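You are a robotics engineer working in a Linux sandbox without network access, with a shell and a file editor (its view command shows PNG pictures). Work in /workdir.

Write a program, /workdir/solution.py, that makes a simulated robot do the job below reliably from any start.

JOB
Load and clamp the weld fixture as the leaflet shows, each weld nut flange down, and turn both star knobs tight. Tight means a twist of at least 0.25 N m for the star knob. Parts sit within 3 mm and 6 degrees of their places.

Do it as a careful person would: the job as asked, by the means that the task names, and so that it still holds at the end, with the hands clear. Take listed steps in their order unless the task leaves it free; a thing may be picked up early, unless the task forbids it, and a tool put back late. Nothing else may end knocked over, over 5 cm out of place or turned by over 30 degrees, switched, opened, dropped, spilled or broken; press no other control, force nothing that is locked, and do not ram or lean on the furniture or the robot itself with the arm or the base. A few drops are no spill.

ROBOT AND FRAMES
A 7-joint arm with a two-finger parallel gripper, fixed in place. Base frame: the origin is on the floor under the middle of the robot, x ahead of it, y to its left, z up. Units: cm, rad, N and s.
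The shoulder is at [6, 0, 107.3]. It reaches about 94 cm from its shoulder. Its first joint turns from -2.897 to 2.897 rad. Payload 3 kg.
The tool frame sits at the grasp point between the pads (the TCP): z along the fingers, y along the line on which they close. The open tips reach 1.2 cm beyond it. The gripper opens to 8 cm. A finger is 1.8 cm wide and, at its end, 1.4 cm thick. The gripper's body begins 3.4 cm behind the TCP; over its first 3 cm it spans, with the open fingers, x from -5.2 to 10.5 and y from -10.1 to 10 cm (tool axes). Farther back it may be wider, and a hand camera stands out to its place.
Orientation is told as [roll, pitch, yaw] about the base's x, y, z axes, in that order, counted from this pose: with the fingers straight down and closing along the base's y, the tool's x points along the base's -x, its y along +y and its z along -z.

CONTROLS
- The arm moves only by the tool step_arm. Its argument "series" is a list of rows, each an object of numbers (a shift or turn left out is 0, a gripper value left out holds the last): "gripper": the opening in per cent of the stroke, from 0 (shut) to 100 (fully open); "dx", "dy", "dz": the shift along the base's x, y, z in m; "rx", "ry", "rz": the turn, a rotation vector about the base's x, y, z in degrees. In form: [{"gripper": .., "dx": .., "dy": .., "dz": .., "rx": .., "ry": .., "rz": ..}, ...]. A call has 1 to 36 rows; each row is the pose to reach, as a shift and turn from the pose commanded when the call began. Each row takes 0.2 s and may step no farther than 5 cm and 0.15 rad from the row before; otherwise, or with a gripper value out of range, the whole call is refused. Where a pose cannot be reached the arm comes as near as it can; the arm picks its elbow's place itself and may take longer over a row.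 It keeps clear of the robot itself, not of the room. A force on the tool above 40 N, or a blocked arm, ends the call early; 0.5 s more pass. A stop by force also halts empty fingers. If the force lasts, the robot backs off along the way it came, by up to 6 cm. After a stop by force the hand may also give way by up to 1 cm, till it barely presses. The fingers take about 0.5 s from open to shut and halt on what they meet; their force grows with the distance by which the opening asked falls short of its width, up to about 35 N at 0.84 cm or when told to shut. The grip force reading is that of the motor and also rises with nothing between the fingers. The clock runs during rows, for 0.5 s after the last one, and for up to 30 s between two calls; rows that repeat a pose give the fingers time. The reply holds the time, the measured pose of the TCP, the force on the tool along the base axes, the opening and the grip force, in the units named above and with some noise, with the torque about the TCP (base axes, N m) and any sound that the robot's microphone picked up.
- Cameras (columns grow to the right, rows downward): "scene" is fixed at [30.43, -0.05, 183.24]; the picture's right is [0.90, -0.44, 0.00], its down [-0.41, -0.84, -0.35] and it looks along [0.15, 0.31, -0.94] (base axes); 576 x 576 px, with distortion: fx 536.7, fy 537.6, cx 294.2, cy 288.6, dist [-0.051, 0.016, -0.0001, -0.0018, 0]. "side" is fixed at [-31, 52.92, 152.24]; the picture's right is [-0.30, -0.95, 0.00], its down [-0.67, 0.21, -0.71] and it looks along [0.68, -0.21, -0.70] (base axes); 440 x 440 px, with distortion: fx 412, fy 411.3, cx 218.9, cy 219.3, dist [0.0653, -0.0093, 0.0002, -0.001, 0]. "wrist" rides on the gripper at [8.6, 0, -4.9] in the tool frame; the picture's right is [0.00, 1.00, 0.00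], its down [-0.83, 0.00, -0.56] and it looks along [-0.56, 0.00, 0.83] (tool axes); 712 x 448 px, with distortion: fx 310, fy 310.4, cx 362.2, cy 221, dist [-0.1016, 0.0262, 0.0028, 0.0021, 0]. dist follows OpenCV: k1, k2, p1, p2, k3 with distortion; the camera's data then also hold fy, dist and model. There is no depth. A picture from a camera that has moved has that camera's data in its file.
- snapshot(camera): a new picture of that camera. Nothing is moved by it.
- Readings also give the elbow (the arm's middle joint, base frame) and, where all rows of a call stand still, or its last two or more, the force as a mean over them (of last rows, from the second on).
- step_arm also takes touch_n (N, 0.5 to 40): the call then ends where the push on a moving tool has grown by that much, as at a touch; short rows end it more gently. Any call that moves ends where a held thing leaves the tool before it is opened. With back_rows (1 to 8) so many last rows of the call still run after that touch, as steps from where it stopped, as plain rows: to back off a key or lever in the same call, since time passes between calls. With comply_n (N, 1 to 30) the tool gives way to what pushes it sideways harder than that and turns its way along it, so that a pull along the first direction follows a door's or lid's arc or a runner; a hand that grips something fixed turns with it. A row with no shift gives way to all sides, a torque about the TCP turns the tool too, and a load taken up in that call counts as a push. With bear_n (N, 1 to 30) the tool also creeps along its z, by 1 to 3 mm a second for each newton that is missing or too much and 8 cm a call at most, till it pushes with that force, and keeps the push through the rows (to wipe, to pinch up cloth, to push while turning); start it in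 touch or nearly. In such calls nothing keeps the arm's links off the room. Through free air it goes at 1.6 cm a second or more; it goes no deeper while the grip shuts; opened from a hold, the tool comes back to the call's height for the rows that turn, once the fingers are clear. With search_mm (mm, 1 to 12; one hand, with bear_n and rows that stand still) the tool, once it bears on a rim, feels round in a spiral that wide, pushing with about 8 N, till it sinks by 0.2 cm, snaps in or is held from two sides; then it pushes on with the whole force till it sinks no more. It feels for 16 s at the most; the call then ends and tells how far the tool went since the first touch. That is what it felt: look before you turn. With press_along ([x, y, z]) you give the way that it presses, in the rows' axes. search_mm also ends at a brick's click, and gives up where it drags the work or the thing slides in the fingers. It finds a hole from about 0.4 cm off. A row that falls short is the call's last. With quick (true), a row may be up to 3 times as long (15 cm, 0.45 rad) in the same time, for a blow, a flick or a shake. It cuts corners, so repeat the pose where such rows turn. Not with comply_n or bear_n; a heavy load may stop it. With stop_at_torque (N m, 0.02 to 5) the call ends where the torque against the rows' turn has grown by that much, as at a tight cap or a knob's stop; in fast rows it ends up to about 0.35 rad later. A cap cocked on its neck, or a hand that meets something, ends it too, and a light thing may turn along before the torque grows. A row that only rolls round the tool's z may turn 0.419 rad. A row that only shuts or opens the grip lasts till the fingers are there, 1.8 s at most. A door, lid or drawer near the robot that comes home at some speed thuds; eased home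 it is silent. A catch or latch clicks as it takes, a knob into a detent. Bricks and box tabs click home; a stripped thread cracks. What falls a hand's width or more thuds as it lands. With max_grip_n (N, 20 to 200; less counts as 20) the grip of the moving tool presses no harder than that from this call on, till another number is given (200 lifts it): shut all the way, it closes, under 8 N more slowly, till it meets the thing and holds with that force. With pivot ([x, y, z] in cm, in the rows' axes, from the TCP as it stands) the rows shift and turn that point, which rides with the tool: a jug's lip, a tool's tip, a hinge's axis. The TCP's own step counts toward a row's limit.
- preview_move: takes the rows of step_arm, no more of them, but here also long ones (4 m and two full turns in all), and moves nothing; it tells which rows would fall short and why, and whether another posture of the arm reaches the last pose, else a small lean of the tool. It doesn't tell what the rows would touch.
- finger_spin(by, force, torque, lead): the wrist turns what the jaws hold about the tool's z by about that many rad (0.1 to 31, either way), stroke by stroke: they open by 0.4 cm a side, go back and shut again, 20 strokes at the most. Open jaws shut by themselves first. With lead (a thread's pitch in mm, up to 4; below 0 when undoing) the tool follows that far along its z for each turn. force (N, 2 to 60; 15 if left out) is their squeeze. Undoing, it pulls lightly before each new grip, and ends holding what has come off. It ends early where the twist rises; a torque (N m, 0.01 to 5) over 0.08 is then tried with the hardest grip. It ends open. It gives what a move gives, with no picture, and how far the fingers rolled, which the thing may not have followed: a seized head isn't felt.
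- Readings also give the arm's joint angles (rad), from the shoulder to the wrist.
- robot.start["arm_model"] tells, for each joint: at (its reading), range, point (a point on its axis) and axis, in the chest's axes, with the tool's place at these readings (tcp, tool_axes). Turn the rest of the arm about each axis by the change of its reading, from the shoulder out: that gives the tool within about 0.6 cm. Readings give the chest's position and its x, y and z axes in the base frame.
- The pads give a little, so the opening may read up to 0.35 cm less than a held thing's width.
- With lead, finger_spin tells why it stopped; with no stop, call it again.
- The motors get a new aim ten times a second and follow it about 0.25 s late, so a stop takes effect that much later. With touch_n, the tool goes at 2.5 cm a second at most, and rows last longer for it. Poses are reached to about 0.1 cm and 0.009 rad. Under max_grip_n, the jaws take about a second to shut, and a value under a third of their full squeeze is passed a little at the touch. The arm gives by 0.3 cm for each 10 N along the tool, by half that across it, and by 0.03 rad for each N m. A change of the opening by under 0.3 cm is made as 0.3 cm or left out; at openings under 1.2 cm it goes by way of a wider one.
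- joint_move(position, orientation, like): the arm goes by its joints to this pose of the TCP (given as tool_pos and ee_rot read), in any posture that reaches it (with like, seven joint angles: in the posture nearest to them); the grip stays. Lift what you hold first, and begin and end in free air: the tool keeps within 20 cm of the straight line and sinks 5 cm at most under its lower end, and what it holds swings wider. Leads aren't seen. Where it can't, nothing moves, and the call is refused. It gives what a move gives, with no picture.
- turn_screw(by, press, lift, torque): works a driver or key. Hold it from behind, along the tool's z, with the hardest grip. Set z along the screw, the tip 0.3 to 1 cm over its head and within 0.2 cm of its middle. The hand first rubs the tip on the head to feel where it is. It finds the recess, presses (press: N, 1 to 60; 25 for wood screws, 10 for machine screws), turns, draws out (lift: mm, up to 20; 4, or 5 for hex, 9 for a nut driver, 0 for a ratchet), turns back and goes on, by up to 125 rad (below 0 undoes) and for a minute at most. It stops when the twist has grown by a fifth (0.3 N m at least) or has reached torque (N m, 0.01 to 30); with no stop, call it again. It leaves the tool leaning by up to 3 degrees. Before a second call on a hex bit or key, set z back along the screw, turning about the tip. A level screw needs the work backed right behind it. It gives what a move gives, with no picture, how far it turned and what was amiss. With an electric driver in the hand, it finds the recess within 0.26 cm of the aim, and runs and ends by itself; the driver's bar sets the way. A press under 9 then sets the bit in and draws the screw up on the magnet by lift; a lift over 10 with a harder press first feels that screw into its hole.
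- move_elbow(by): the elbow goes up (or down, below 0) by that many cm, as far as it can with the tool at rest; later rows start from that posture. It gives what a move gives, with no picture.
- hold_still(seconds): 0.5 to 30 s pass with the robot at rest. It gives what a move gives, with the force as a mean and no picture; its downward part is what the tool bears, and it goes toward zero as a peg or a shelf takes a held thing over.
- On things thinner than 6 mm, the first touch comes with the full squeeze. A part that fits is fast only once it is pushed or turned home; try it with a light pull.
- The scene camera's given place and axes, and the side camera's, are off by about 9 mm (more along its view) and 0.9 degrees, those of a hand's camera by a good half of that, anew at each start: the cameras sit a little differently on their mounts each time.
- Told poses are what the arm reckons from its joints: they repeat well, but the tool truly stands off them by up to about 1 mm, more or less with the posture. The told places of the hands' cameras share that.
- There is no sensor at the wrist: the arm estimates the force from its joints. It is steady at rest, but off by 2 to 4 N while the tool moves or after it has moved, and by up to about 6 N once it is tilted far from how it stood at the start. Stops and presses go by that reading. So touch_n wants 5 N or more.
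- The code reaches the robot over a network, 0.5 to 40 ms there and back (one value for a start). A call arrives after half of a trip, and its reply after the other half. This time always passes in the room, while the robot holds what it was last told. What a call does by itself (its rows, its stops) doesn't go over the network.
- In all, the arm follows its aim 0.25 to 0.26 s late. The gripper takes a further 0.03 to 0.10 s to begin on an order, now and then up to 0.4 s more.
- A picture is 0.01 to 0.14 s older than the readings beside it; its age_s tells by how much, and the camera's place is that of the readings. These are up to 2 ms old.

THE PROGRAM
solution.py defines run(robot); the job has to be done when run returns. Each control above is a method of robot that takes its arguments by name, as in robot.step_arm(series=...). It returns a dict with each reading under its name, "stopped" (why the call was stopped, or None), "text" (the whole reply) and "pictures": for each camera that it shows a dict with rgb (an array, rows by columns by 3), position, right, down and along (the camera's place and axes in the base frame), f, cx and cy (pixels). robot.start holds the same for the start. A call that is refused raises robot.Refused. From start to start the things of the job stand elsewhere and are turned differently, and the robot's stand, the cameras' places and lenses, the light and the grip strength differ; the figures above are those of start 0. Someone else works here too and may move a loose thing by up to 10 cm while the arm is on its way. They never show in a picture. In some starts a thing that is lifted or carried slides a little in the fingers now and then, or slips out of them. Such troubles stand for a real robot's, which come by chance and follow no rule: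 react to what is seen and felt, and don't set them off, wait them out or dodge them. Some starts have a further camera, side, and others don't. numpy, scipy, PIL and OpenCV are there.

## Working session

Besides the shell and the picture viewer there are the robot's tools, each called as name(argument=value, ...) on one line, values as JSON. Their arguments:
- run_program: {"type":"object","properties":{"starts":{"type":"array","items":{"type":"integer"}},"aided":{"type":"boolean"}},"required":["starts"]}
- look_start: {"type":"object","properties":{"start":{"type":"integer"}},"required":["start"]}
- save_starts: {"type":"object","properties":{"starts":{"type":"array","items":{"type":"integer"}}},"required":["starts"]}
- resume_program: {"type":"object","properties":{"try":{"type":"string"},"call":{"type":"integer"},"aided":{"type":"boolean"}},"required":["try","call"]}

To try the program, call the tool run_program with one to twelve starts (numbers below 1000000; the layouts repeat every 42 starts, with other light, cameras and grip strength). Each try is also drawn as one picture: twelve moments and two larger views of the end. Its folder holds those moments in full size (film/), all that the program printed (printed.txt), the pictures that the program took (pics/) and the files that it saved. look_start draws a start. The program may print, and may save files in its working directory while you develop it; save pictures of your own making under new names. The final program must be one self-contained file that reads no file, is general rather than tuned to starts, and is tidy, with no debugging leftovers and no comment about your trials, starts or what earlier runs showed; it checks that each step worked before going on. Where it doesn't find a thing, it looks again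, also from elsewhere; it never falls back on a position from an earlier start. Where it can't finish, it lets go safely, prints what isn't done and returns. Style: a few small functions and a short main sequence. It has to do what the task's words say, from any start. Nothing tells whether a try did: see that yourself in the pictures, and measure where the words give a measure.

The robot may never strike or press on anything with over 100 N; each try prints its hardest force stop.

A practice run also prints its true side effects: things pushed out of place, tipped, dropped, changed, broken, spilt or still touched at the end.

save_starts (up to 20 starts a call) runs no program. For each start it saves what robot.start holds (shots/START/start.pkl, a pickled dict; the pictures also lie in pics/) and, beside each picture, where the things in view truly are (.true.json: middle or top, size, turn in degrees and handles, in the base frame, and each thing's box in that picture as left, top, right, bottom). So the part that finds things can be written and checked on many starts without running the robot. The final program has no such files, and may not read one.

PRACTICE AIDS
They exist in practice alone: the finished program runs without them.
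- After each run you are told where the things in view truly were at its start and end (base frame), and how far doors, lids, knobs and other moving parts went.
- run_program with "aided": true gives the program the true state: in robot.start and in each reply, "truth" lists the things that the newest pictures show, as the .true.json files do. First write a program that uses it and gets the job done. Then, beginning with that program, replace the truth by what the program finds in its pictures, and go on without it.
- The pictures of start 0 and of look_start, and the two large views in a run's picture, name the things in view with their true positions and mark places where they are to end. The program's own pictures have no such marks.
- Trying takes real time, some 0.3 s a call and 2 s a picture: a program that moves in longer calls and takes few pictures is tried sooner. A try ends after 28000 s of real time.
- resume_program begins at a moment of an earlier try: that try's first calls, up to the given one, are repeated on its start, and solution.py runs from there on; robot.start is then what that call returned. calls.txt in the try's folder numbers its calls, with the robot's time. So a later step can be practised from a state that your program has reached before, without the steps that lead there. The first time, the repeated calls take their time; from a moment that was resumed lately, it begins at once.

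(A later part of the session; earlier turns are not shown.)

run_program(starts=[3,8,26,36,13,4,7,10,14,33])

```text
start 3: the program ran to its end; ended at 34 s after 23 calls; force stops 0; side effects: none; picture: runs/009_start3/film.png
truly, at the start (base frame, cm): backing block middle [9.5, 52.9, 76.0], turned -30.0 degrees; hinge pillar middle [38.6, 25.9, 74.9], turned -60.0 degrees; door stay bracket middle [86.4, 19.2, 75.9], turned -20.0 degrees; pilot pin middle [12.9, 69.6, 76.5], turned 71.0 degrees; hinge doubler middle [9.3, 75.4, 74.7], turned -106.0 degrees; angle cleat middle [58.4, 5.6, 75.2], turned -4.0 degrees; clamp strap middle [61.5, 28.3, 74.6], turned 129.0 degrees; pilot pin middle [19.6, 51.0, 76.5], turned -79.0 degrees; hinge doubler middle [0.6, 71.8, 74.7], turned -12.0 degrees; angle cleat middle [79.3, 12.5, 75.2], turned -132.0 degrees; clamp strap middle [71.4, 20.8, 74.6], turned 94.0 degrees; weld nut middle [27.4, 53.9, 74.5], turned 173.0 degrees; weld nut middle [6.1, 59.1, 74.5], turned 137.0 degrees; weld nut middle [32.0, 76.6, 74.5], turned -80.0 degrees; weld nut middle [28.2, 81.7, 74.5], turned -66.0 degrees; star knob middle [73.3, 32.6, 75.0], turned 5.0 degrees
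truly, at the end (base frame, cm): backing block middle [9.5, 52.9, 76.0], turned -30.0 degrees; hinge pillar middle [38.6, 25.9, 74.9], turned -60.0 degrees; door stay bracket middle [86.4, 19.2, 75.9], turned -20.0 degrees; pilot pin middle [12.9, 69.6, 76.5], turned 71.0 degrees; hinge doubler middle [9.3, 75.4, 74.7], turned -106.0 degrees; angle cleat middle [58.4, 5.6, 75.2], turned -4.0 degrees; clamp strap middle [61.5, 28.3, 74.6], turned 129.0 degrees; pilot pin middle [19.6, 51.0, 76.5], turned -79.0 degrees; hinge doubler middle [0.6, 71.8, 74.7], turned -12.0 degrees; angle cleat middle [79.3, 12.5, 75.2], turned -132.0 degrees; clamp strap middle [71.4, 20.8, 74.6], turned 94.0 degrees; weld nut middle [27.4, 53.9, 74.5], turned 173.0 degrees; weld nut middle [6.1, 59.1, 74.5], turned 137.0 degrees; weld nut middle [32.0, 76.6, 74.5], turned -80.0 degrees; weld nut middle [28.2, 81.7, 74.5], turned -66.0 degrees; star knob middle [73.3, 32.6, 75.0], turned 5.0 degrees
first [np.float64(0.37), np.float64(0.66)] True 0.69 True 0.66 True 0.7 True 0.66 
mount [-0.32 -0.05 -0.59] [-0.15  0.47 -0.2 ] F [43.53 43.55 74.  ] -45.1 res [np.float64(0.12), np.float64(0.03), np.float64(0.02), np.float64(0.03), np.float64(0.02)]

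start 8: the program ran to its end; ended at 33 s after 23 calls; force stops 0; side effects: none; picture: runs/009_start8/film.png
truly, at the start (base frame, cm): backing block middle [4.1, 58.0, 76.0], turned 53.0 degrees; hinge pillar middle [25.6, 39.7, 74.9], turned 112.0 degrees; door stay bracket middle [71.5, 16.2, 75.9], turned 13.0 degrees; pilot pin middle [20.2, 78.7, 76.5], turned 1.0 degrees; hinge doubler middle [34.8, 75.8, 74.7], turned 31.0 degrees; angle cleat middle [73.0, 36.9, 75.2], turned 44.0 degrees; clamp strap middle [70.6, 28.2, 74.6], turned -136.0 degrees; pilot pin middle [22.9, 69.0, 77.1], turned 30.0 degrees; hinge doubler middle [32.1, 66.2, 74.7], turned 56.0 degrees; angle cleat middle [64.3, 40.8, 75.2], turned -96.0 degrees; clamp strap middle [55.0, 21.8, 74.6], turned -13.0 degrees; weld nut middle [8.7, 49.2, 74.5], turned 77.0 degrees; weld nut middle [25.3, 57.0, 74.5], turned 31.0 degrees; weld nut middle [10.1, 83.4, 74.5], turned -17.0 degrees; weld nut middle [16.6, 73.5, 74.5], turned 157.0 degrees; star knob middle [36.6, 20.4, 75.0], turned 80.0 degrees
truly, at the end (base frame, cm): backing block middle [4.1, 58.0, 76.0], turned 53.0 degrees; hinge pillar middle [25.6, 39.7, 74.9], turned 112.0 degrees; door stay bracket middle [71.5, 16.2, 75.9], turned 13.0 degrees; pilot pin middle [20.2, 78.7, 76.5], turned 1.0 degrees; hinge doubler middle [34.8, 75.8, 74.7], turned 31.0 degrees; angle cleat middle [73.0, 36.9, 75.2], turned 44.0 degrees; clamp strap middle [70.6, 28.2, 74.6], turned -136.0 degrees; pilot pin middle [22.9, 69.0, 77.1], turned 30.0 degrees; hinge doubler middle [32.1, 66.2, 74.7], turned 56.0 degrees; angle cleat middle [64.3, 40.8, 75.2], turned -96.0 degrees; clamp strap middle [55.0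, 21.8, 74.6], turned -13.0 degrees; weld nut middle [8.7, 49.2, 74.5], turned 77.0 degrees; weld nut middle [25.3, 57.0, 74.5], turned 31.0 degrees; weld nut middle [10.1, 83.4, 74.5], turned -17.0 degrees; weld nut middle [16.6, 73.5, 74.5], turned 157.0 degrees; star knob middle [36.6, 20.4, 75.0], turned 80.0 degrees
first [np.float64(0.37), np.float64(0.77)] True 0.78 True 0.75 True 0.79 True 0.73 
mount [ 0.14 -0.42  0.36] [ 0.66  0.27 -0.15] F [39.9  47.   74.02] -44.92 res [np.float64(0.06), np.float64(0.01), np.float64(0.03), np.float64(0.04), np.float64(0.03)]

start 26: the program ran to its end; ended at 33 s after 23 calls; force stops 0; side effects: none; picture: runs/009_start26/film.png
truly, at the start (base frame, cm): backing block middle [64.9, 24.9, 76.0], turned -103.0 degrees; hinge pillar middle [39.4, -7.4, 74.9], turned -118.0 degrees; door stay bracket middle [42.2, -25.3, 75.9], turned -89.0 degrees; pilot pin middle [34.5, 24.2, 76.5], turned 12.0 degrees; hinge doubler middle [45.0, 11.9, 74.7], turned 0.0 degrees; angle cleat middle [46.9, -46.2, 75.2], turned -89.0 degrees; clamp strap middle [61.1, -52.5, 74.6], turned 75.0 degrees; pilot pin middle [65.1, -6.7, 76.4], turned 111.0 degrees; hinge doubler middle [53.3, 14.5, 74.7], turned 47.0 degrees; angle cleat middle [42.3, -37.6, 75.2], turned 151.0 degrees; clamp strap middle [51.3, -59.1, 74.6], turned -60.0 degrees; weld nut middle [55.8, 24.6, 74.5], turned -78.0 degrees; weld nut middle [67.4, -1.4, 74.5], turned 122.0 degrees; weld nut middle [41.8, 20.1, 74.5], turned 29.0 degrees; weld nut middle [36.8, 15.8, 74.5], turned -167.0 degrees; star knob middle [48.6, -39.8, 75.0], turned 66.0 degrees
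truly, at the end (base frame, cm): backing block middle [64.9, 24.9, 76.0], turned -103.0 degrees; hinge pillar middle [39.4, -7.4, 74.9], turned -118.0 degrees; door stay bracket middle [42.2, -25.3, 75.9], turned -89.0 degrees; pilot pin middle [34.5, 24.2, 76.5], turned 12.0 degrees; hinge doubler middle [45.0, 11.9, 74.7], turned 0.0 degrees; angle cleat middle [46.9, -46.2, 75.2], turned -89.0 degrees; clamp strap middle [61.1, -52.5, 74.6], turned 75.0 degrees; pilot pin middle [65.1, -6.7, 76.4], turned 111.0 degrees; hinge doubler middle [53.3, 14.5, 74.7], turned 47.0 degrees; angle cleat middle [42.3, -37.6, 75.2], turned 151.0 degrees; clamp strap middle [51.3, -59.1, 74.6], turned -60.0 degrees; weld nut middle [55.8, 24.6, 74.5], turned -78.0 degrees; weld nut middle [67.4, -1.4, 74.5], turned 122.0 degrees; weld nut middle [41.8, 20.1, 74.5], turned 29.0 degrees; weld nut middle [36.8, 15.8, 74.5], turned -167.0 degrees; star knob middle [48.6, -39.8, 75.0], turned 66.0 degrees
first [np.float64(0.41), np.float64(0.78)] True 0.78 True 0.78 True 0.79 True 0.77 
mount [ 0.06  0.04 -0.09] [-0.5   0.27  0.28] F [ 56.48 -10.07  74.  ] -90.04 res [np.float64(0.11), np.float64(0.02), np.float64(0.07), np.float64(0.03), np.float64(0.01)]

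start 36: the program ran to its end; ended at 33 s after 23 calls; force stops 0; side effects: none; picture: runs/009_start36/film.png
truly, at the start (base frame, cm): backing block middle [39.9, 64.3, 76.0], turned 152.0 degrees; hinge pillar middle [37.4, 29.5, 74.9], turned -44.0 degrees; door stay bracket middle [67.7, 26.1, 75.9], turned -12.0 degrees; pilot pin middle [34.5, 41.5, 76.4], turned -154.0 degrees; hinge doubler middle [21.8, 79.2, 74.7], turned -26.0 degrees; angle cleat middle [83.0, 18.1, 75.2], turned 165.0 degrees; clamp strap middle [52.7, 19.8, 74.6], turned 137.0 degrees; pilot pin middle [17.5, 46.1, 76.5], turned -22.0 degrees; hinge doubler middle [30.5, 52.4, 74.7], turned -115.0 degrees; angle cleat middle [52.2, 8.0, 75.2], turned 37.0 degrees; clamp strap middle [65.9, 8.1, 74.6], turned 34.0 degrees; weld nut middle [14.1, 63.9, 74.5], turned 10.0 degrees; weld nut middle [12.1, 59.2, 74.5], turned 22.0 degrees; weld nut middle [19.3, 59.2, 74.5], turned 152.0 degrees; weld nut middle [38.4, 57.2, 74.5], turned -137.0 degrees; star knob middle [28.6, 28.9, 75.0], turned -50.0 degrees
truly, at the end (base frame, cm): backing block middle [39.9, 64.3, 76.0], turned 152.0 degrees; hinge pillar middle [37.4, 29.5, 74.9], turned -44.0 degrees; door stay bracket middle [67.7, 26.1, 75.9], turned -12.0 degrees; pilot pin middle [34.5, 41.5, 76.4], turned -154.0 degrees; hinge doubler middle [21.8, 79.2, 74.7], turned -26.0 degrees; angle cleat middle [83.0, 18.1, 75.2], turned 165.0 degrees; clamp strap middle [52.7, 19.8, 74.6], turned 137.0 degrees; pilot pin middle [17.5, 46.1, 76.5], turned -22.0 degrees; hinge doubler middle [30.5, 52.4, 74.7], turned -115.0 degrees; angle cleat middle [52.2, 8.0, 75.2], turned 37.0 degrees; clamp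 strap middle [65.9, 8.1, 74.6], turned 34.0 degrees; weld nut middle [14.1, 63.9, 74.5], turned 10.0 degrees; weld nut middle [12.1, 59.2, 74.5], turned 22.0 degrees; weld nut middle [19.3, 59.2, 74.5], turned 152.0 degrees; weld nut middle [38.4, 57.2, 74.5], turned -137.0 degrees; star knob middle [28.6, 28.9, 75.0], turned -50.0 degrees
first [np.float64(0.35), np.float64(0.64)] True 0.68 True 0.68 True 0.73 True 0.66 
mount [-0.02  0.19 -0.51] [-0.43  0.07 -0.29] F [46.97 39.97 74.01] -44.76 res [np.float64(0.09), np.float64(0.02), np.float64(0.06), np.float64(0.04), np.float64(0.05)]

start 13: the program ran to its end; ended at 34 s after 23 calls; force stops 0; side effects: none; picture: runs/009_start13/film.png
truly, at the start (base frame, cm): backing block middle [87.8, 34.5, 76.0], turned 175.0 degrees; hinge pillar middle [48.0, 8.2, 74.9], turned -102.0 degrees; door stay bracket middle [75.3, -28.7, 75.9], turned -150.0 degrees; pilot pin middle [80.1, -1.4, 76.5], turned -74.0 degrees; hinge doubler middle [63.7, 36.9, 74.7], turned 57.0 degrees; angle cleat middle [78.9, -42.2, 75.2], turned -157.0 degrees; clamp strap middle [47.8, -12.3, 74.6], turned 28.0 degrees; pilot pin middle [79.6, 12.8, 76.5], turned 55.0 degrees; hinge doubler middle [50.8, 34.7, 74.7], turned 117.0 degrees; angle cleat middle [79.2, -10.0, 75.2], turned -137.0 degrees; clamp strap middle [65.8, -21.3, 74.6], turned 135.0 degrees; weld nut middle [76.8, 20.2, 74.5], turned 80.0 degrees; weld nut middle [66.0, 26.9, 74.5], turned -135.0 degrees; weld nut middle [56.4, 23.5, 74.5], turned -174.0 degrees; weld nut middle [51.8, 47.7, 74.5], turned 94.0 degrees; star knob middle [50.0, -27.5, 75.0], turned 68.0 degrees
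truly, at the end (base frame, cm): backing block middle [87.8, 34.5, 76.0], turned 175.0 degrees; hinge pillar middle [48.0, 8.2, 74.9], turned -102.0 degrees; door stay bracket middle [75.3, -28.7, 75.9], turned -150.0 degrees; pilot pin middle [80.1, -1.4, 76.5], turned -74.0 degrees; hinge doubler middle [63.7, 36.9, 74.7], turned 57.0 degrees; angle cleat middle [78.9, -42.2, 75.2], turned -157.0 degrees; clamp strap middle [47.8, -12.3, 74.6], turned 28.0 degrees; pilot pin middle [79.6, 12.8, 76.5], turned 55.0 degrees; hinge doubler middle [50.8, 34.7, 74.7], turned 117.0 degrees; angle cleat middle [79.2, -10.0, 75.2], turned -137.0 degrees; clamp strap middle [65.8, -21.3, 74.6], turned 135.0 degrees; weld nut middle [76.8, 20.2, 74.5], turned 80.0 degrees; weld nut middle [66.0, 26.9, 74.5], turned -135.0 degrees; weld nut middle [56.4, 23.5, 74.5], turned -174.0 degrees; weld nut middle [51.8, 47.7, 74.5], turned 94.0 degrees; star knob middle [50.0, -27.5, 75.0], turned 68.0 degrees
first [np.float64(0.35), np.float64(0.65)] True 0.69 True 0.65 True 0.7 True 0.63 
mount [-0.37 -0.1  -1.28] [-0.45  0.16  0.01] F [66.47  0.15 74.01] -90.09 res [np.float64(0.12), np.float64(0.02), np.float64(0.03), np.float64(0.07), np.float64(0.03)]

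start 4: the program ran to its end; ended at 33 s after 23 calls; force stops 0; side effects: none; picture: runs/009_start4/film.png
truly, at the start (base frame, cm): backing block middle [78.4, 34.8, 76.0], turned 141.0 degrees; hinge pillar middle [45.4, -1.8, 74.9], turned -93.0 degrees; door stay bracket middle [81.2, -29.9, 75.9], turned 95.0 degrees; pilot pin middle [52.5, 0.4, 76.5], turned 58.0 degrees; hinge doubler middle [62.0, 25.0, 74.7], turned -82.0 degrees; angle cleat middle [68.5, -39.9, 75.2], turned 148.0 degrees; clamp strap middle [43.4, -31.6, 74.6], turned -54.0 degrees; pilot pin middle [40.1, 15.9, 76.5], turned -10.0 degrees; hinge doubler middle [64.8, 39.5, 74.7], turned -40.0 degrees; angle cleat middle [56.5, -23.4, 75.2], turned -139.0 degrees; clamp strap middle [50.0, -47.3, 74.6], turned 72.0 degrees; weld nut middle [72.6, 30.1, 74.5], turned 96.0 degrees; weld nut middle [52.1, 42.0, 74.5], turned -84.0 degrees; weld nut middle [54.9, 33.2, 74.5], turned -68.0 degrees; weld nut middle [41.7, 23.9, 74.5], turned -137.0 degrees; star knob middle [64.3, -20.3, 75.0], turned 43.0 degrees
truly, at the end (base frame, cm): backing block middle [78.4, 34.8, 76.0], turned 141.0 degrees; hinge pillar middle [45.4, -1.8, 74.9], turned -93.0 degrees; door stay bracket middle [81.2, -29.9, 75.9], turned 95.0 degrees; pilot pin middle [52.5, 0.4, 76.5], turned 58.0 degrees; hinge doubler middle [62.0, 25.0, 74.7], turned -82.0 degrees; angle cleat middle [68.5, -39.9, 75.2], turned 148.0 degrees; clamp strap middle [43.4, -31.6, 74.6], turned -54.0 degrees; pilot pin middle [40.1, 15.9, 76.5], turned -10.0 degrees; hinge doubler middle [64.8, 39.5, 74.7], turned -40.0 degrees; angle cleat middle [56.5, -23.4, 75.2], turned -139.0 degrees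; clamp strap middle [50.0, -47.3, 74.6], turned 72.0 degrees; weld nut middle [72.6, 30.1, 74.5], turned 96.0 degrees; weld nut middle [52.1, 42.0, 74.5], turned -84.0 degrees; weld nut middle [54.9, 33.2, 74.5], turned -68.0 degrees; weld nut middle [41.7, 23.9, 74.5], turned -137.0 degrees; star knob middle [64.3, -20.3, 75.0], turned 43.0 degrees
first [np.float64(0.38), np.float64(0.79)] True 0.78 True 0.78 True 0.81 True 0.78 
mount [ 0.42 -0.29  0.05] [ 0.3   0.16 -0.5 ] F [61.52 -0.   74.01] -90.23 res [np.float64(0.09), np.float64(0.04), np.float64(0.04), np.float64(0.04), np.float64(0.03)]

start 7: the program ran to its end; ended at 32 s after 23 calls; force stops 0; side effects: none; picture: runs/009_start7/film.png
truly, at the start (base frame, cm): backing block middle [62.7, 24.0, 76.0], turned -37.0 degrees; hinge pillar middle [49.6, 7.7, 74.9], turned -107.0 degrees; door stay bracket middle [77.6, 8.3, 75.9], turned 12.0 degrees; pilot pin middle [47.1, 25.8, 76.5], turned -51.0 degrees; hinge doubler middle [77.2, 39.2, 74.7], turned 55.0 degrees; angle cleat middle [65.1, -14.8, 75.2], turned 87.0 degrees; clamp strap middle [56.7, -21.2, 74.6], turned -131.0 degrees; pilot pin middle [58.2, 31.8, 76.5], turned -164.0 degrees; hinge doubler middle [54.8, 50.4, 74.7], turned -86.0 degrees; angle cleat middle [81.9, -29.3, 75.2], turned 44.0 degrees; clamp strap middle [67.8, -26.2, 74.6], turned -65.0 degrees; weld nut middle [60.9, 41.4, 74.5], turned 150.0 degrees; weld nut middle [66.9, 51.6, 74.5], turned -101.0 degrees; weld nut middle [79.9, 16.7, 74.5], turned 73.0 degrees; weld nut middle [69.0, 37.9, 74.5], turned 49.0 degrees; star knob middle [72.9, -33.8, 75.0], turned 30.0 degrees
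truly, at the end (base frame, cm): backing block middle [62.7, 24.0, 76.0], turned -37.0 degrees; hinge pillar middle [49.6, 7.7, 74.9], turned -107.0 degrees; door stay bracket middle [77.6, 8.3, 75.9], turned 12.0 degrees; pilot pin middle [47.1, 25.8, 76.5], turned -51.0 degrees; hinge doubler middle [77.2, 39.2, 74.7], turned 55.0 degrees; angle cleat middle [65.1, -14.8, 75.2], turned 87.0 degrees; clamp strap middle [56.7, -21.2, 74.6], turned -131.0 degrees; pilot pin middle [58.2, 31.8, 76.5], turned -164.0 degrees; hinge doubler middle [54.8, 50.4, 74.7], turned -86.0 degrees; angle cleat middle [81.9, -29.3, 75.2], turned 44.0 degrees; clamp strap middle [67.8, -26.2, 74.6], turned -65.0 degrees; weld nut middle [60.9, 41.4, 74.5], turned 150.0 degrees; weld nut middle [66.9, 51.6, 74.5], turned -101.0 degrees; weld nut middle [79.9, 16.7, 74.5], turned 73.0 degrees; weld nut middle [69.0, 37.9, 74.5], turned 49.0 degrees; star knob middle [72.9, -33.8, 75.0], turned 30.0 degrees
first [np.float64(0.41), np.float64(0.81)] True 0.83 True 0.82 True 0.84 True 0.81 
mount [-0.11  0.21 -0.6 ] [ 0.04  0.97 -0.28] F [66.46  4.89 74.01] -90.25 res [np.float64(0.12), np.float64(0.05), np.float64(0.04), np.float64(0.04), np.float64(0.03)]

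start 10: the program ran to its end; ended at 32 s after 23 calls; force stops 0; side effects: none; picture: runs/009_start10/film.png
truly, at the start (base frame, cm): backing block middle [58.2, 24.7, 76.0], turned -51.0 degrees; hinge pillar middle [46.5, -8.1, 74.9], turned 90.0 degrees; door stay bracket middle [77.3, -47.4, 75.9], turned -130.0 degrees; pilot pin middle [65.6, 6.9, 76.5], turned 145.0 degrees; hinge doubler middle [50.5, 36.6, 74.7], turned -134.0 degrees; angle cleat middle [46.3, -27.8, 75.2], turned -176.0 degrees; clamp strap middle [69.0, -31.2, 74.6], turned -32.0 degrees; pilot pin middle [74.2, -18.0, 76.5], turned -64.0 degrees; hinge doubler middle [53.3, 16.8, 74.7], turned -107.0 degrees; angle cleat middle [50.0, -52.2, 75.2], turned -146.0 degrees; clamp strap middle [52.9, -38.9, 74.6], turned -70.0 degrees; weld nut middle [71.4, -6.1, 74.5], turned -94.0 degrees; weld nut middle [43.4, 12.2, 74.5], turned 164.0 degrees; weld nut middle [38.2, 0.1, 74.5], turned -148.0 degrees; weld nut middle [72.4, 21.6, 74.5], turned -130.0 degrees; star knob middle [38.6, -13.7, 75.0], turned 173.0 degrees
truly, at the end (base frame, cm): backing block middle [58.2, 24.7, 76.0], turned -51.0 degrees; hinge pillar middle [46.5, -8.1, 74.9], turned 90.0 degrees; door stay bracket middle [77.3, -47.4, 75.9], turned -130.0 degrees; pilot pin middle [65.6, 6.9, 76.5], turned 145.0 degrees; hinge doubler middle [50.5, 36.6, 74.7], turned -134.0 degrees; angle cleat middle [46.3, -27.8, 75.2], turned -176.0 degrees; clamp strap middle [69.0, -31.2, 74.6], turned -32.0 degrees; pilot pin middle [74.2, -18.0, 76.5], turned -64.0 degrees; hinge doubler middle [53.3, 16.8, 74.7], turned -107.0 degrees; angle cleat middle [50.0, -52.2, 75.2], turned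 -146.0 degrees; clamp strap middle [52.9, -38.9, 74.6], turned -70.0 degrees; weld nut middle [71.4, -6.1, 74.5], turned -94.0 degrees; weld nut middle [43.4, 12.2, 74.5], turned 164.0 degrees; weld nut middle [38.2, 0.1, 74.5], turned -148.0 degrees; weld nut middle [72.4, 21.6, 74.5], turned -130.0 degrees; star knob middle [38.6, -13.7, 75.0], turned 173.0 degrees
first [np.float64(0.42), np.float64(0.79)] True 0.8 True 0.78 True 0.8 True 0.77 
mount [ 0.14  0.1  -0.15] [ 0.05  0.32 -0.01] F [ 61.48 -10.    74.  ] -90.11 res [np.float64(0.1), np.float64(0.01), np.float64(0.02), np.float64(0.01), np.float64(0.05)]

start 14: the program ran to its end; ended at 36 s after 23 calls; force stops 0; side effects: none; picture: runs/009_start14/film.png
truly, at the start (base frame, cm): backing block middle [40.4, 28.7, 76.0], turned 112.0 degrees; hinge pillar middle [40.3, -8.1, 74.9], turned -92.0 degrees; door stay bracket middle [54.9, -30.9, 75.9], turned 86.0 degrees; pilot pin middle [48.1, 13.1, 76.5], turned -105.0 degrees; hinge doubler middle [60.8, 27.0, 74.7], turned 47.0 degrees; angle cleat middle [46.5, -57.1, 75.2], turned 113.0 degrees; clamp strap middle [41.4, -49.3, 74.6], turned -115.0 degrees; pilot pin middle [63.9, -10.4, 76.5], turned 18.0 degrees; hinge doubler middle [50.1, 27.6, 74.7], turned -22.0 degrees; angle cleat middle [34.3, -37.8, 75.2], turned -68.0 degrees; clamp strap middle [46.7, -35.5, 74.6], turned -174.0 degrees; weld nut middle [65.9, 11.1, 74.5], turned 90.0 degrees; weld nut middle [30.7, -9.1, 74.5], turned -43.0 degrees; weld nut middle [60.3, 11.8, 74.5], turned -23.0 degrees; weld nut middle [36.5, 18.4, 74.5], turned -24.0 degrees; star knob middle [29.8, -29.4, 75.0], turned -150.0 degrees
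truly, at the end (base frame, cm): backing block middle [40.4, 28.7, 76.0], turned 112.0 degrees; hinge pillar middle [40.3, -8.1, 74.9], turned -92.0 degrees; door stay bracket middle [54.9, -30.9, 75.9], turned 86.0 degrees; pilot pin middle [48.1, 13.1, 76.5], turned -105.0 degrees; hinge doubler middle [60.8, 27.0, 74.7], turned 47.0 degrees; angle cleat middle [46.5, -57.1, 75.2], turned 113.0 degrees; clamp strap middle [41.4, -49.3, 74.6], turned -115.0 degrees; pilot pin middle [63.9, -10.4, 76.5], turned 18.0 degrees; hinge doubler middle [50.1, 27.6, 74.7], turned -22.0 degrees; angle cleat middle [34.3, -37.8, 75.2], turned -68.0 degrees; clamp strap middle [46.7, -35.5, 74.6], turned -174.0 degrees; weld nut middle [65.9, 11.1, 74.5], turned 90.0 degrees; weld nut middle [30.7, -9.1, 74.5], turned -43.0 degrees; weld nut middle [60.3, 11.8, 74.5], turned -23.0 degrees; weld nut middle [36.5, 18.4, 74.5], turned -24.0 degrees; star knob middle [29.8, -29.4, 75.0], turned -150.0 degrees
first [np.float64(0.42), np.float64(0.69)] True 0.73 True 0.74 True 0.77 True 0.72 
mount [ 0.49  0.13 -0.61] [-0.32 -0.74 -0.1 ] F [51.57 -9.99 74.  ] -90.44 res [np.float64(0.06), np.float64(0.04), np.float64(0.03), np.float64(0.04), np.float64(0.04)]
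short 31 12 t: 33.6
tool_pos: [62.46, -36.7, 97.29]
ee_rot: [0.002, 0.246, -0.002]
wrist_force: [0.2, 0.0, 0.2]
ft_torque: [-0.16, 0.05, 0.04]
gripper_width: 8.01
gripper_force: 0.0
joint angles: [-2.862, -1.297, 1.62, 1.339, 1.079, 1.709, -1.07]
elbow: [37.6, 0.49, 115.49]
out of reach, approached as far as the arm can: row 7 (row 7: joint 1 at its end (1 is at the shoulder); short by 0.6 cm and 0.0 rad)
joints allow a turn about the tool's z of: [3.142, -2.443]
chest position: [-0.0, 0.0, 107.29]
chest axes: [[1.0, 0.0, 0.0], [0.0, 1.0, 0.0], [0.0, 0.0, 1.0]]

start 33: the program ran to its end; ended at 32 s after 23 calls; force stops 0; side effects: none; picture: runs/009_start33/film.png
truly, at the start (base frame, cm): backing block middle [37.6, 50.0, 76.0], turned -59.0 degrees; hinge pillar middle [44.2, 11.6, 74.9], turned -89.0 degrees; door stay bracket middle [67.8, 21.6, 75.9], turned 175.0 degrees; pilot pin middle [69.1, 48.6, 76.5], turned 65.0 degrees; hinge doubler middle [39.8, 33.4, 74.7], turned -37.0 degrees; angle cleat middle [78.1, -5.9, 75.2], turned -88.0 degrees; clamp strap middle [77.8, -20.5, 74.6], turned 92.0 degrees; pilot pin middle [38.9, 42.8, 76.5], turned 44.0 degrees; hinge doubler middle [68.5, 37.6, 74.7], turned 89.0 degrees; angle cleat middle [46.6, -23.0, 75.2], turned 39.0 degrees; clamp strap middle [63.8, -3.4, 74.6], turned 85.0 degrees; weld nut middle [54.9, 61.6, 74.5], turned -75.0 degrees; weld nut middle [47.9, 37.2, 74.5], turned -127.0 degrees; weld nut middle [43.2, 67.2, 74.5], turned 172.0 degrees; weld nut middle [56.8, 70.7, 74.5], turned -75.0 degrees; star knob middle [36.8, -16.6, 75.0], turned -115.0 degrees
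truly, at the end (base frame, cm): backing block middle [37.6, 50.0, 76.0], turned -59.0 degrees; hinge pillar middle [44.2, 11.6, 74.9], turned -89.0 degrees; door stay bracket middle [67.8, 21.6, 75.9], turned 175.0 degrees; pilot pin middle [69.1, 48.6, 76.5], turned 65.0 degrees; hinge doubler middle [39.8, 33.4, 74.7], turned -37.0 degrees; angle cleat middle [78.1, -5.9, 75.2], turned -88.0 degrees; clamp strap middle [77.8, -20.5, 74.6], turned 92.0 degrees; pilot pin middle [38.9, 42.8, 76.5], turned 44.0 degrees; hinge doubler middle [68.5, 37.6, 74.7], turned 89.0 degrees; angle cleat middle [46.6, -23.0, 75.2], turned 39.0 degrees; clamp strap middle [63.8, -3.4, 74.6], turned 85.0 degrees; weld nut middle [54.9, 61.6, 74.5], turned -75.0 degrees; weld nut middle [47.9, 37.2, 74.5], turned -127.0 degrees; weld nut middle [43.2, 67.2, 74.5], turned 172.0 degrees; weld nut middle [56.8, 70.7, 74.5], turned -75.0 degrees; star knob middle [36.8, -16.6, 75.0], turned -115.0 degrees
first [np.float64(0.38), np.float64(0.78)] True 0.69 True 0.81 True 0.83 True 0.8 
mount [0.5  0.47 0.16] [ 0.11 -0.3  -0.04] F [56.57 19.99 74.09] -90.55 res [np.float64(0.07), np.float64(0.08), np.float64(0.06), np.float64(0.05), np.float64(0.07)]
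```

```bash
cd /workdir && ls && wc -l src/* *.py && cat src/10_geometry.py
```

```text
cam.py
collect.py
dev.py
devlib.py
dims.py
fitfix.py
fitparts.py
fix.pkl
fix2.pkl
mont.py
pics
runs
shots
solution.py
src
start0
t1.py
tr.py
v
vis.py
  177 src/10_geometry.py
  171 src/20_vision.py
   70 src/30_arm.py
   15 cam.py
   24 collect.py
   17 dev.py
   42 devlib.py
   93 dims.py
   28 fitfix.py
   41 fitparts.py
    9 mont.py
  442 solution.py
   26 t1.py
   14 tr.py
   24 vis.py
 1193 total
"""Load and clamp the weld fixture as its leaflet shows.

Every thing has a small solid model (cm). Colours tell roughly where it is, and the model's
edges are then fitted to the hand camera's picture. Poses are 4x4 matrices in the base frame.
"""
import itertools
from dataclasses import dataclass

import cv2
import numpy as np
from scipy.optimize import least_squares
from scipy.spatial import ConvexHull
from scipy.spatial.transform import Rotation

inv, norm, PI = np.linalg.inv, np.linalg.norm, np.pi
SIDES = (-1, 1)
BENCH = 74.0                        # height of the bench top
SHOULDER = np.array([6, 0, 107.3])


# ---------------------------------------------------------------- geometry

def pose(shift=(0, 0, 0), turn=(0, 0, 0)):
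    T = np.eye(4)
    T[:3, :3], T[:3, 3] = Rotation.from_rotvec(turn).as_matrix(), shift
    return T


def spin(angle):
    return pose(turn=(0, 0, angle))


def rise(height):
    return pose((0, 0, height))


def turn_of(T):
    return Rotation.from_matrix(T[:3, :3]).as_rotvec()


def apply(T, points):
    return np.asarray(points) @ T[:3, :3].T + T[:3, 3]


def box(xs, ys, zs):
    return np.array(list(itertools.product(xs, ys, zs)), float)


def bar(xs, profile):
    return np.array([(x, y, z) for x in xs for y, z in profile], float)


def lathe(x, y, *profile, n=20):
    """A round body about an upright axis, from (radius, height) pairs."""
    a = np.arange(n) * 2 * PI / n
    return np.vstack([np.c_[x + r * np.cos(a), y + r * np.sin(a), np.full(n, z)] for r, z in profile])


def edge_samples(a, b, normals):
    """Rows of point, direction, the two faces' normals and length, along the edge from a to b."""
    length = norm(b - a)
    n = max(1, round(length / (0.25 if length < 10 else 0.5)))
    return [np.r_[a + (b - a) * (k + 0.5) / n, (b - a) / length, normals, length / n] for k in range(n)]


class Shape:
    """A union of convex solids, each given by its corners, with the rims of its holes."""

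    def __init__(self, solids, rims=()):
        self.solids, self.planes, edges, skin = solids, [], [], []
        for points in solids:
            hull = ConvexHull(points)
            self.planes.append(np.unique(hull.equations.round(4), axis=0))
            for i, corners in enumerate(hull.simplices):
                a, b, c = points[corners]
                n, m = int(norm(b - a) / 0.7) + 2, int(norm(c - a) / 0.7) + 2
                skin += [a + s * (b - a) + t * (c - a)
                         for s in np.linspace(0, 1, n) for t in np.linspace(0, 1, m) if s + t < 1.001]
                for k, j in enumerate(hull.neighbors[i]):
                    normals = hull.equations[[i, j], :3]
                    if i < j and normals[0] @ normals[1] < 0.9999:
                        edges += edge_samples(*points[np.delete(corners, k)], normals.ravel())
        edges = np.array(edges)
        across = 0.02 * (edges[:, 6:9] - edges[:, 9:12])
        edges = list(edges[~(self.holds(edges[:, :3] + across) | self.holds(edges[:, :3] - across))])
        for rim in rims:
            for a, b in zip(rim, np.roll(rim, 1, axis=0)):
                edges += edge_samples(a, b, [0, 0, 1, 0, 0, -1])
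        self.edges = np.array(edges)
        self.corners = np.vstack(solids)
        self.middle = (self.corners.min(0) + self.corners.max(0)) / 2
        self.radius = norm(self.corners - self.middle, axis=1).max()
        skin = np.vstack([self.edges[:, :3], skin])
        self.skin = skin[np.unique(np.round(skin / 0.25), axis=0, return_index=True)[1]]

    def holds(self, points):
        return np.any([(points @ p[:, :3].T + p[:, 3]).max(1) < -1e-3 for p in self.planes], axis=0)

    def hides(self, points, eye):
        hidden = np.zeros(len(points), bool)
        for p in self.planes:
            start = points @ p[:, :3].T + p[:, 3] + 0.02
            slope = (eye - points) @ p[:, :3].T + 1e-9
            t = -start / slope
            hidden |= np.where(slope < 0, t, 0).max(1).clip(0) < np.where(slope > 0, t, 1).min(1)
        return hidden

    def outline(self, eye):
        """The silhouette and the sharp edges, as seen from eye."""
        e = self.edges
        faces = [np.sum(e[:, k:k + 3] * (eye - e[:, :3]), axis=1) > 0 for k in (6, 9)]
        sharp = np.sum(e[:, 6:9] * e[:, 9:12], axis=1) < 0.6
        e = e[(faces[0] != faces[1]) | (faces[0] & sharp)]
        return e[~self.hides(e[:, :3], eye)]


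# ---------------------------------------------------------------- the things
# The fixture's frame lies on the bench under the pocket: x along the rail, y toward the studs.

def channel(length, height):
    return ([bar((-length, length), [(-2.08, 1.15), (2.08, 1.15), (1.96, height), (-1.96, height)])]
            + [box((-length, length), (s * 1.86, s * 2.08), (0, 1.15)) for s in SIDES])


def fixture_half(s):
    return [box((s * 2.07, s * 9.1), (-1.5, 1.5), (1.25, 3.9)),
            box((s * 9.1, s * 11.5), (-1.5, 1.5), (1.25, 3.5)),
            box((s * 11.5, s * 14.2), (-1.5, 1.5), (1.25, 3.9)),
            box((-2.03, 2.03), (s * 1.56, s * 1.9), (1.25, 1.88)),
            box((s * 3.8, s * 7.8), (-5.8, -3), (1.25, 2.4)),
            box((s * 11.4, s * 14.2), (5.8, 7.6), (1.25, 4.1)),
            lathe(s * 12.8, 4.2, (0.4, 1.25), (0.4, 6.25), (0.3, 6.45), n=12),
            *[box((s * x, s * (x + 0.3)), (5.8, 7.6), (4.1, 4.8)) for x in (11.4, 13.9)],
            *[lathe(s * x, 0, (0.41, 3.9), (0.41, 5.45), (0.2, 5.7), n=12) for x in (4.3, 7.3)],
            *[lathe(s * x, -4, (0.3, 2.4), (0.3, 3.45), (0.18, 3.65), n=12) for x in (4.9, 6.7)],
            *[lathe(s * x, y, (0.6, 1.25), (0.6, 1.85), n=12) for x, y in ((14.8, -6.4), (9.5, 7))]]


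SHAPES = {
    "fixture": Shape([box((-16, 16), (-7.6, 8.4), (0, 1.25)), *fixture_half(-1), *fixture_half(1)],
                     [lathe(s * 10.3, 0, (0.63, 3.5)) for s in SIDES]),
    "leaflet": Shape([bar((-21, 21), [(0, 0), (14.9, 27.9), (15.2, 27.7), (0.3, 0)])]),
    "holder": Shape([box((-5, 5), (-2.2, 2.2), (0, 0.6))]
                    + [lathe(s * 2.25, 0, (1.2, 0.6), (1.2, 1.8)) for s in SIDES]),
    "pin": Shape([lathe(0, 0, (0.59, 0), (0.59, 1.65)), lathe(0, 0, (1, 1.65), (1, 2)),
                  lathe(0, 0, (0.6, 2), (0.6, 4.22), (0.2, 5))]),
    "block": Shape([box((-1.97, 1.97), (-1.48, 1.48), (0, 2.57)),
                    lathe(0, 0, (0.4, 2.57), (0.4, 3.78), (0.2, 4.02), n=12)]),
    "pillar": Shape([bar((-14.2, 14.2), [(-1.78, 1.72), (1.78, 1.72), (1.68, 1.88), (-1.68, 1.88)])]
                    + [box((-14.2, 14.2), (s * 1.58, s * 1.78), (0, 1.72)) for s in SIDES]
                    + [box((-14.2, 14.2), (s * 1.78, s * 2.8), (0, 0.2)) for s in SIDES],
                    [lathe(x, 0, (0.63 if abs(x) > 10 else 0.46, 1.88))
                     for x in (-10.3, -7.3, -4.3, 0, 4.3, 7.3, 10.3)]),
    "doubler": Shape(channel(3, 1.35), [lathe(s * 1.5, 0, (0.44, 1.35)) for s in SIDES]),
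    "nut": Shape([lathe(0, 0, (1.09, 0), (1.09, 0.2)), lathe(0, 0, (0.99, 0.2), (0.99, 1), n=6)],
                 [lathe(0, 0, (0.44, 1))]),
    "bracket": Shape(channel(1.7, 1.33) + [box((-1.39, 1.39), (1.88, 2.08), (1.33, 3.8))],
                     [lathe(0, 0, (0.44, 1.33))]),
    "cleat": Shape([box((-1.8, 1.8), (-1.6, 1.75), (0, 0.22)), box((-1.8, 1.8), (-1.6, -1.38), (0.22, 2.4))]
                   + [bar((s * 1.6, s * 1.8), [(-1.38, 0.22), (0.85, 0.22), (-1.38, 2.22)]) for s in SIDES],
                   [lathe(s * 0.9, 0, (0.36, 0.22)) for s in SIDES]),
    "strap": Shape([bar((-1, 1), [(-5.38, 0), (3, 0), (3, 1.2), (-3.55, 1.2), (-5.38, 0.5)])],
                   [lathe(0, 0, (0.47, 1.2))]),
    "knob": Shape([lathe(0, 0, (0.9, 0), (0.9, 0.9))]
                  + [apply(spin(k * PI / 3), np.vstack([lathe(s * 1.2, 0, (0.76, 0.93), (0.76, 1.92), n=12)
                                                        for s in SIDES])) for k in range(3)],
                  [lathe(0, 0, (0.42, 2.12))]),
}


def hand_boxes(opening):
    """Lower and upper corners of boxes round the fingers, the gripper and the camera (tool frame)."""
    y = opening / 2
    fingers = [np.sort([(-w, s * y, z0), (w, s * (y + t), z1)], axis=0)
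               for s in SIDES for w, t, z0, z1 in ((0.92, 1.42, -0.4, 1.2), (1.1, 2.7, -3.4, -0.4))]
    return np.array(fingers + [[(-3.6, -10.3, -12), (3.6, 10.3, -3.4)], [(3, -2.2, -10), (10.8, 2.2, -3.6)],
                               [(-5.5, -5.5, -30), (5.5, 5.5, -9)]])
```

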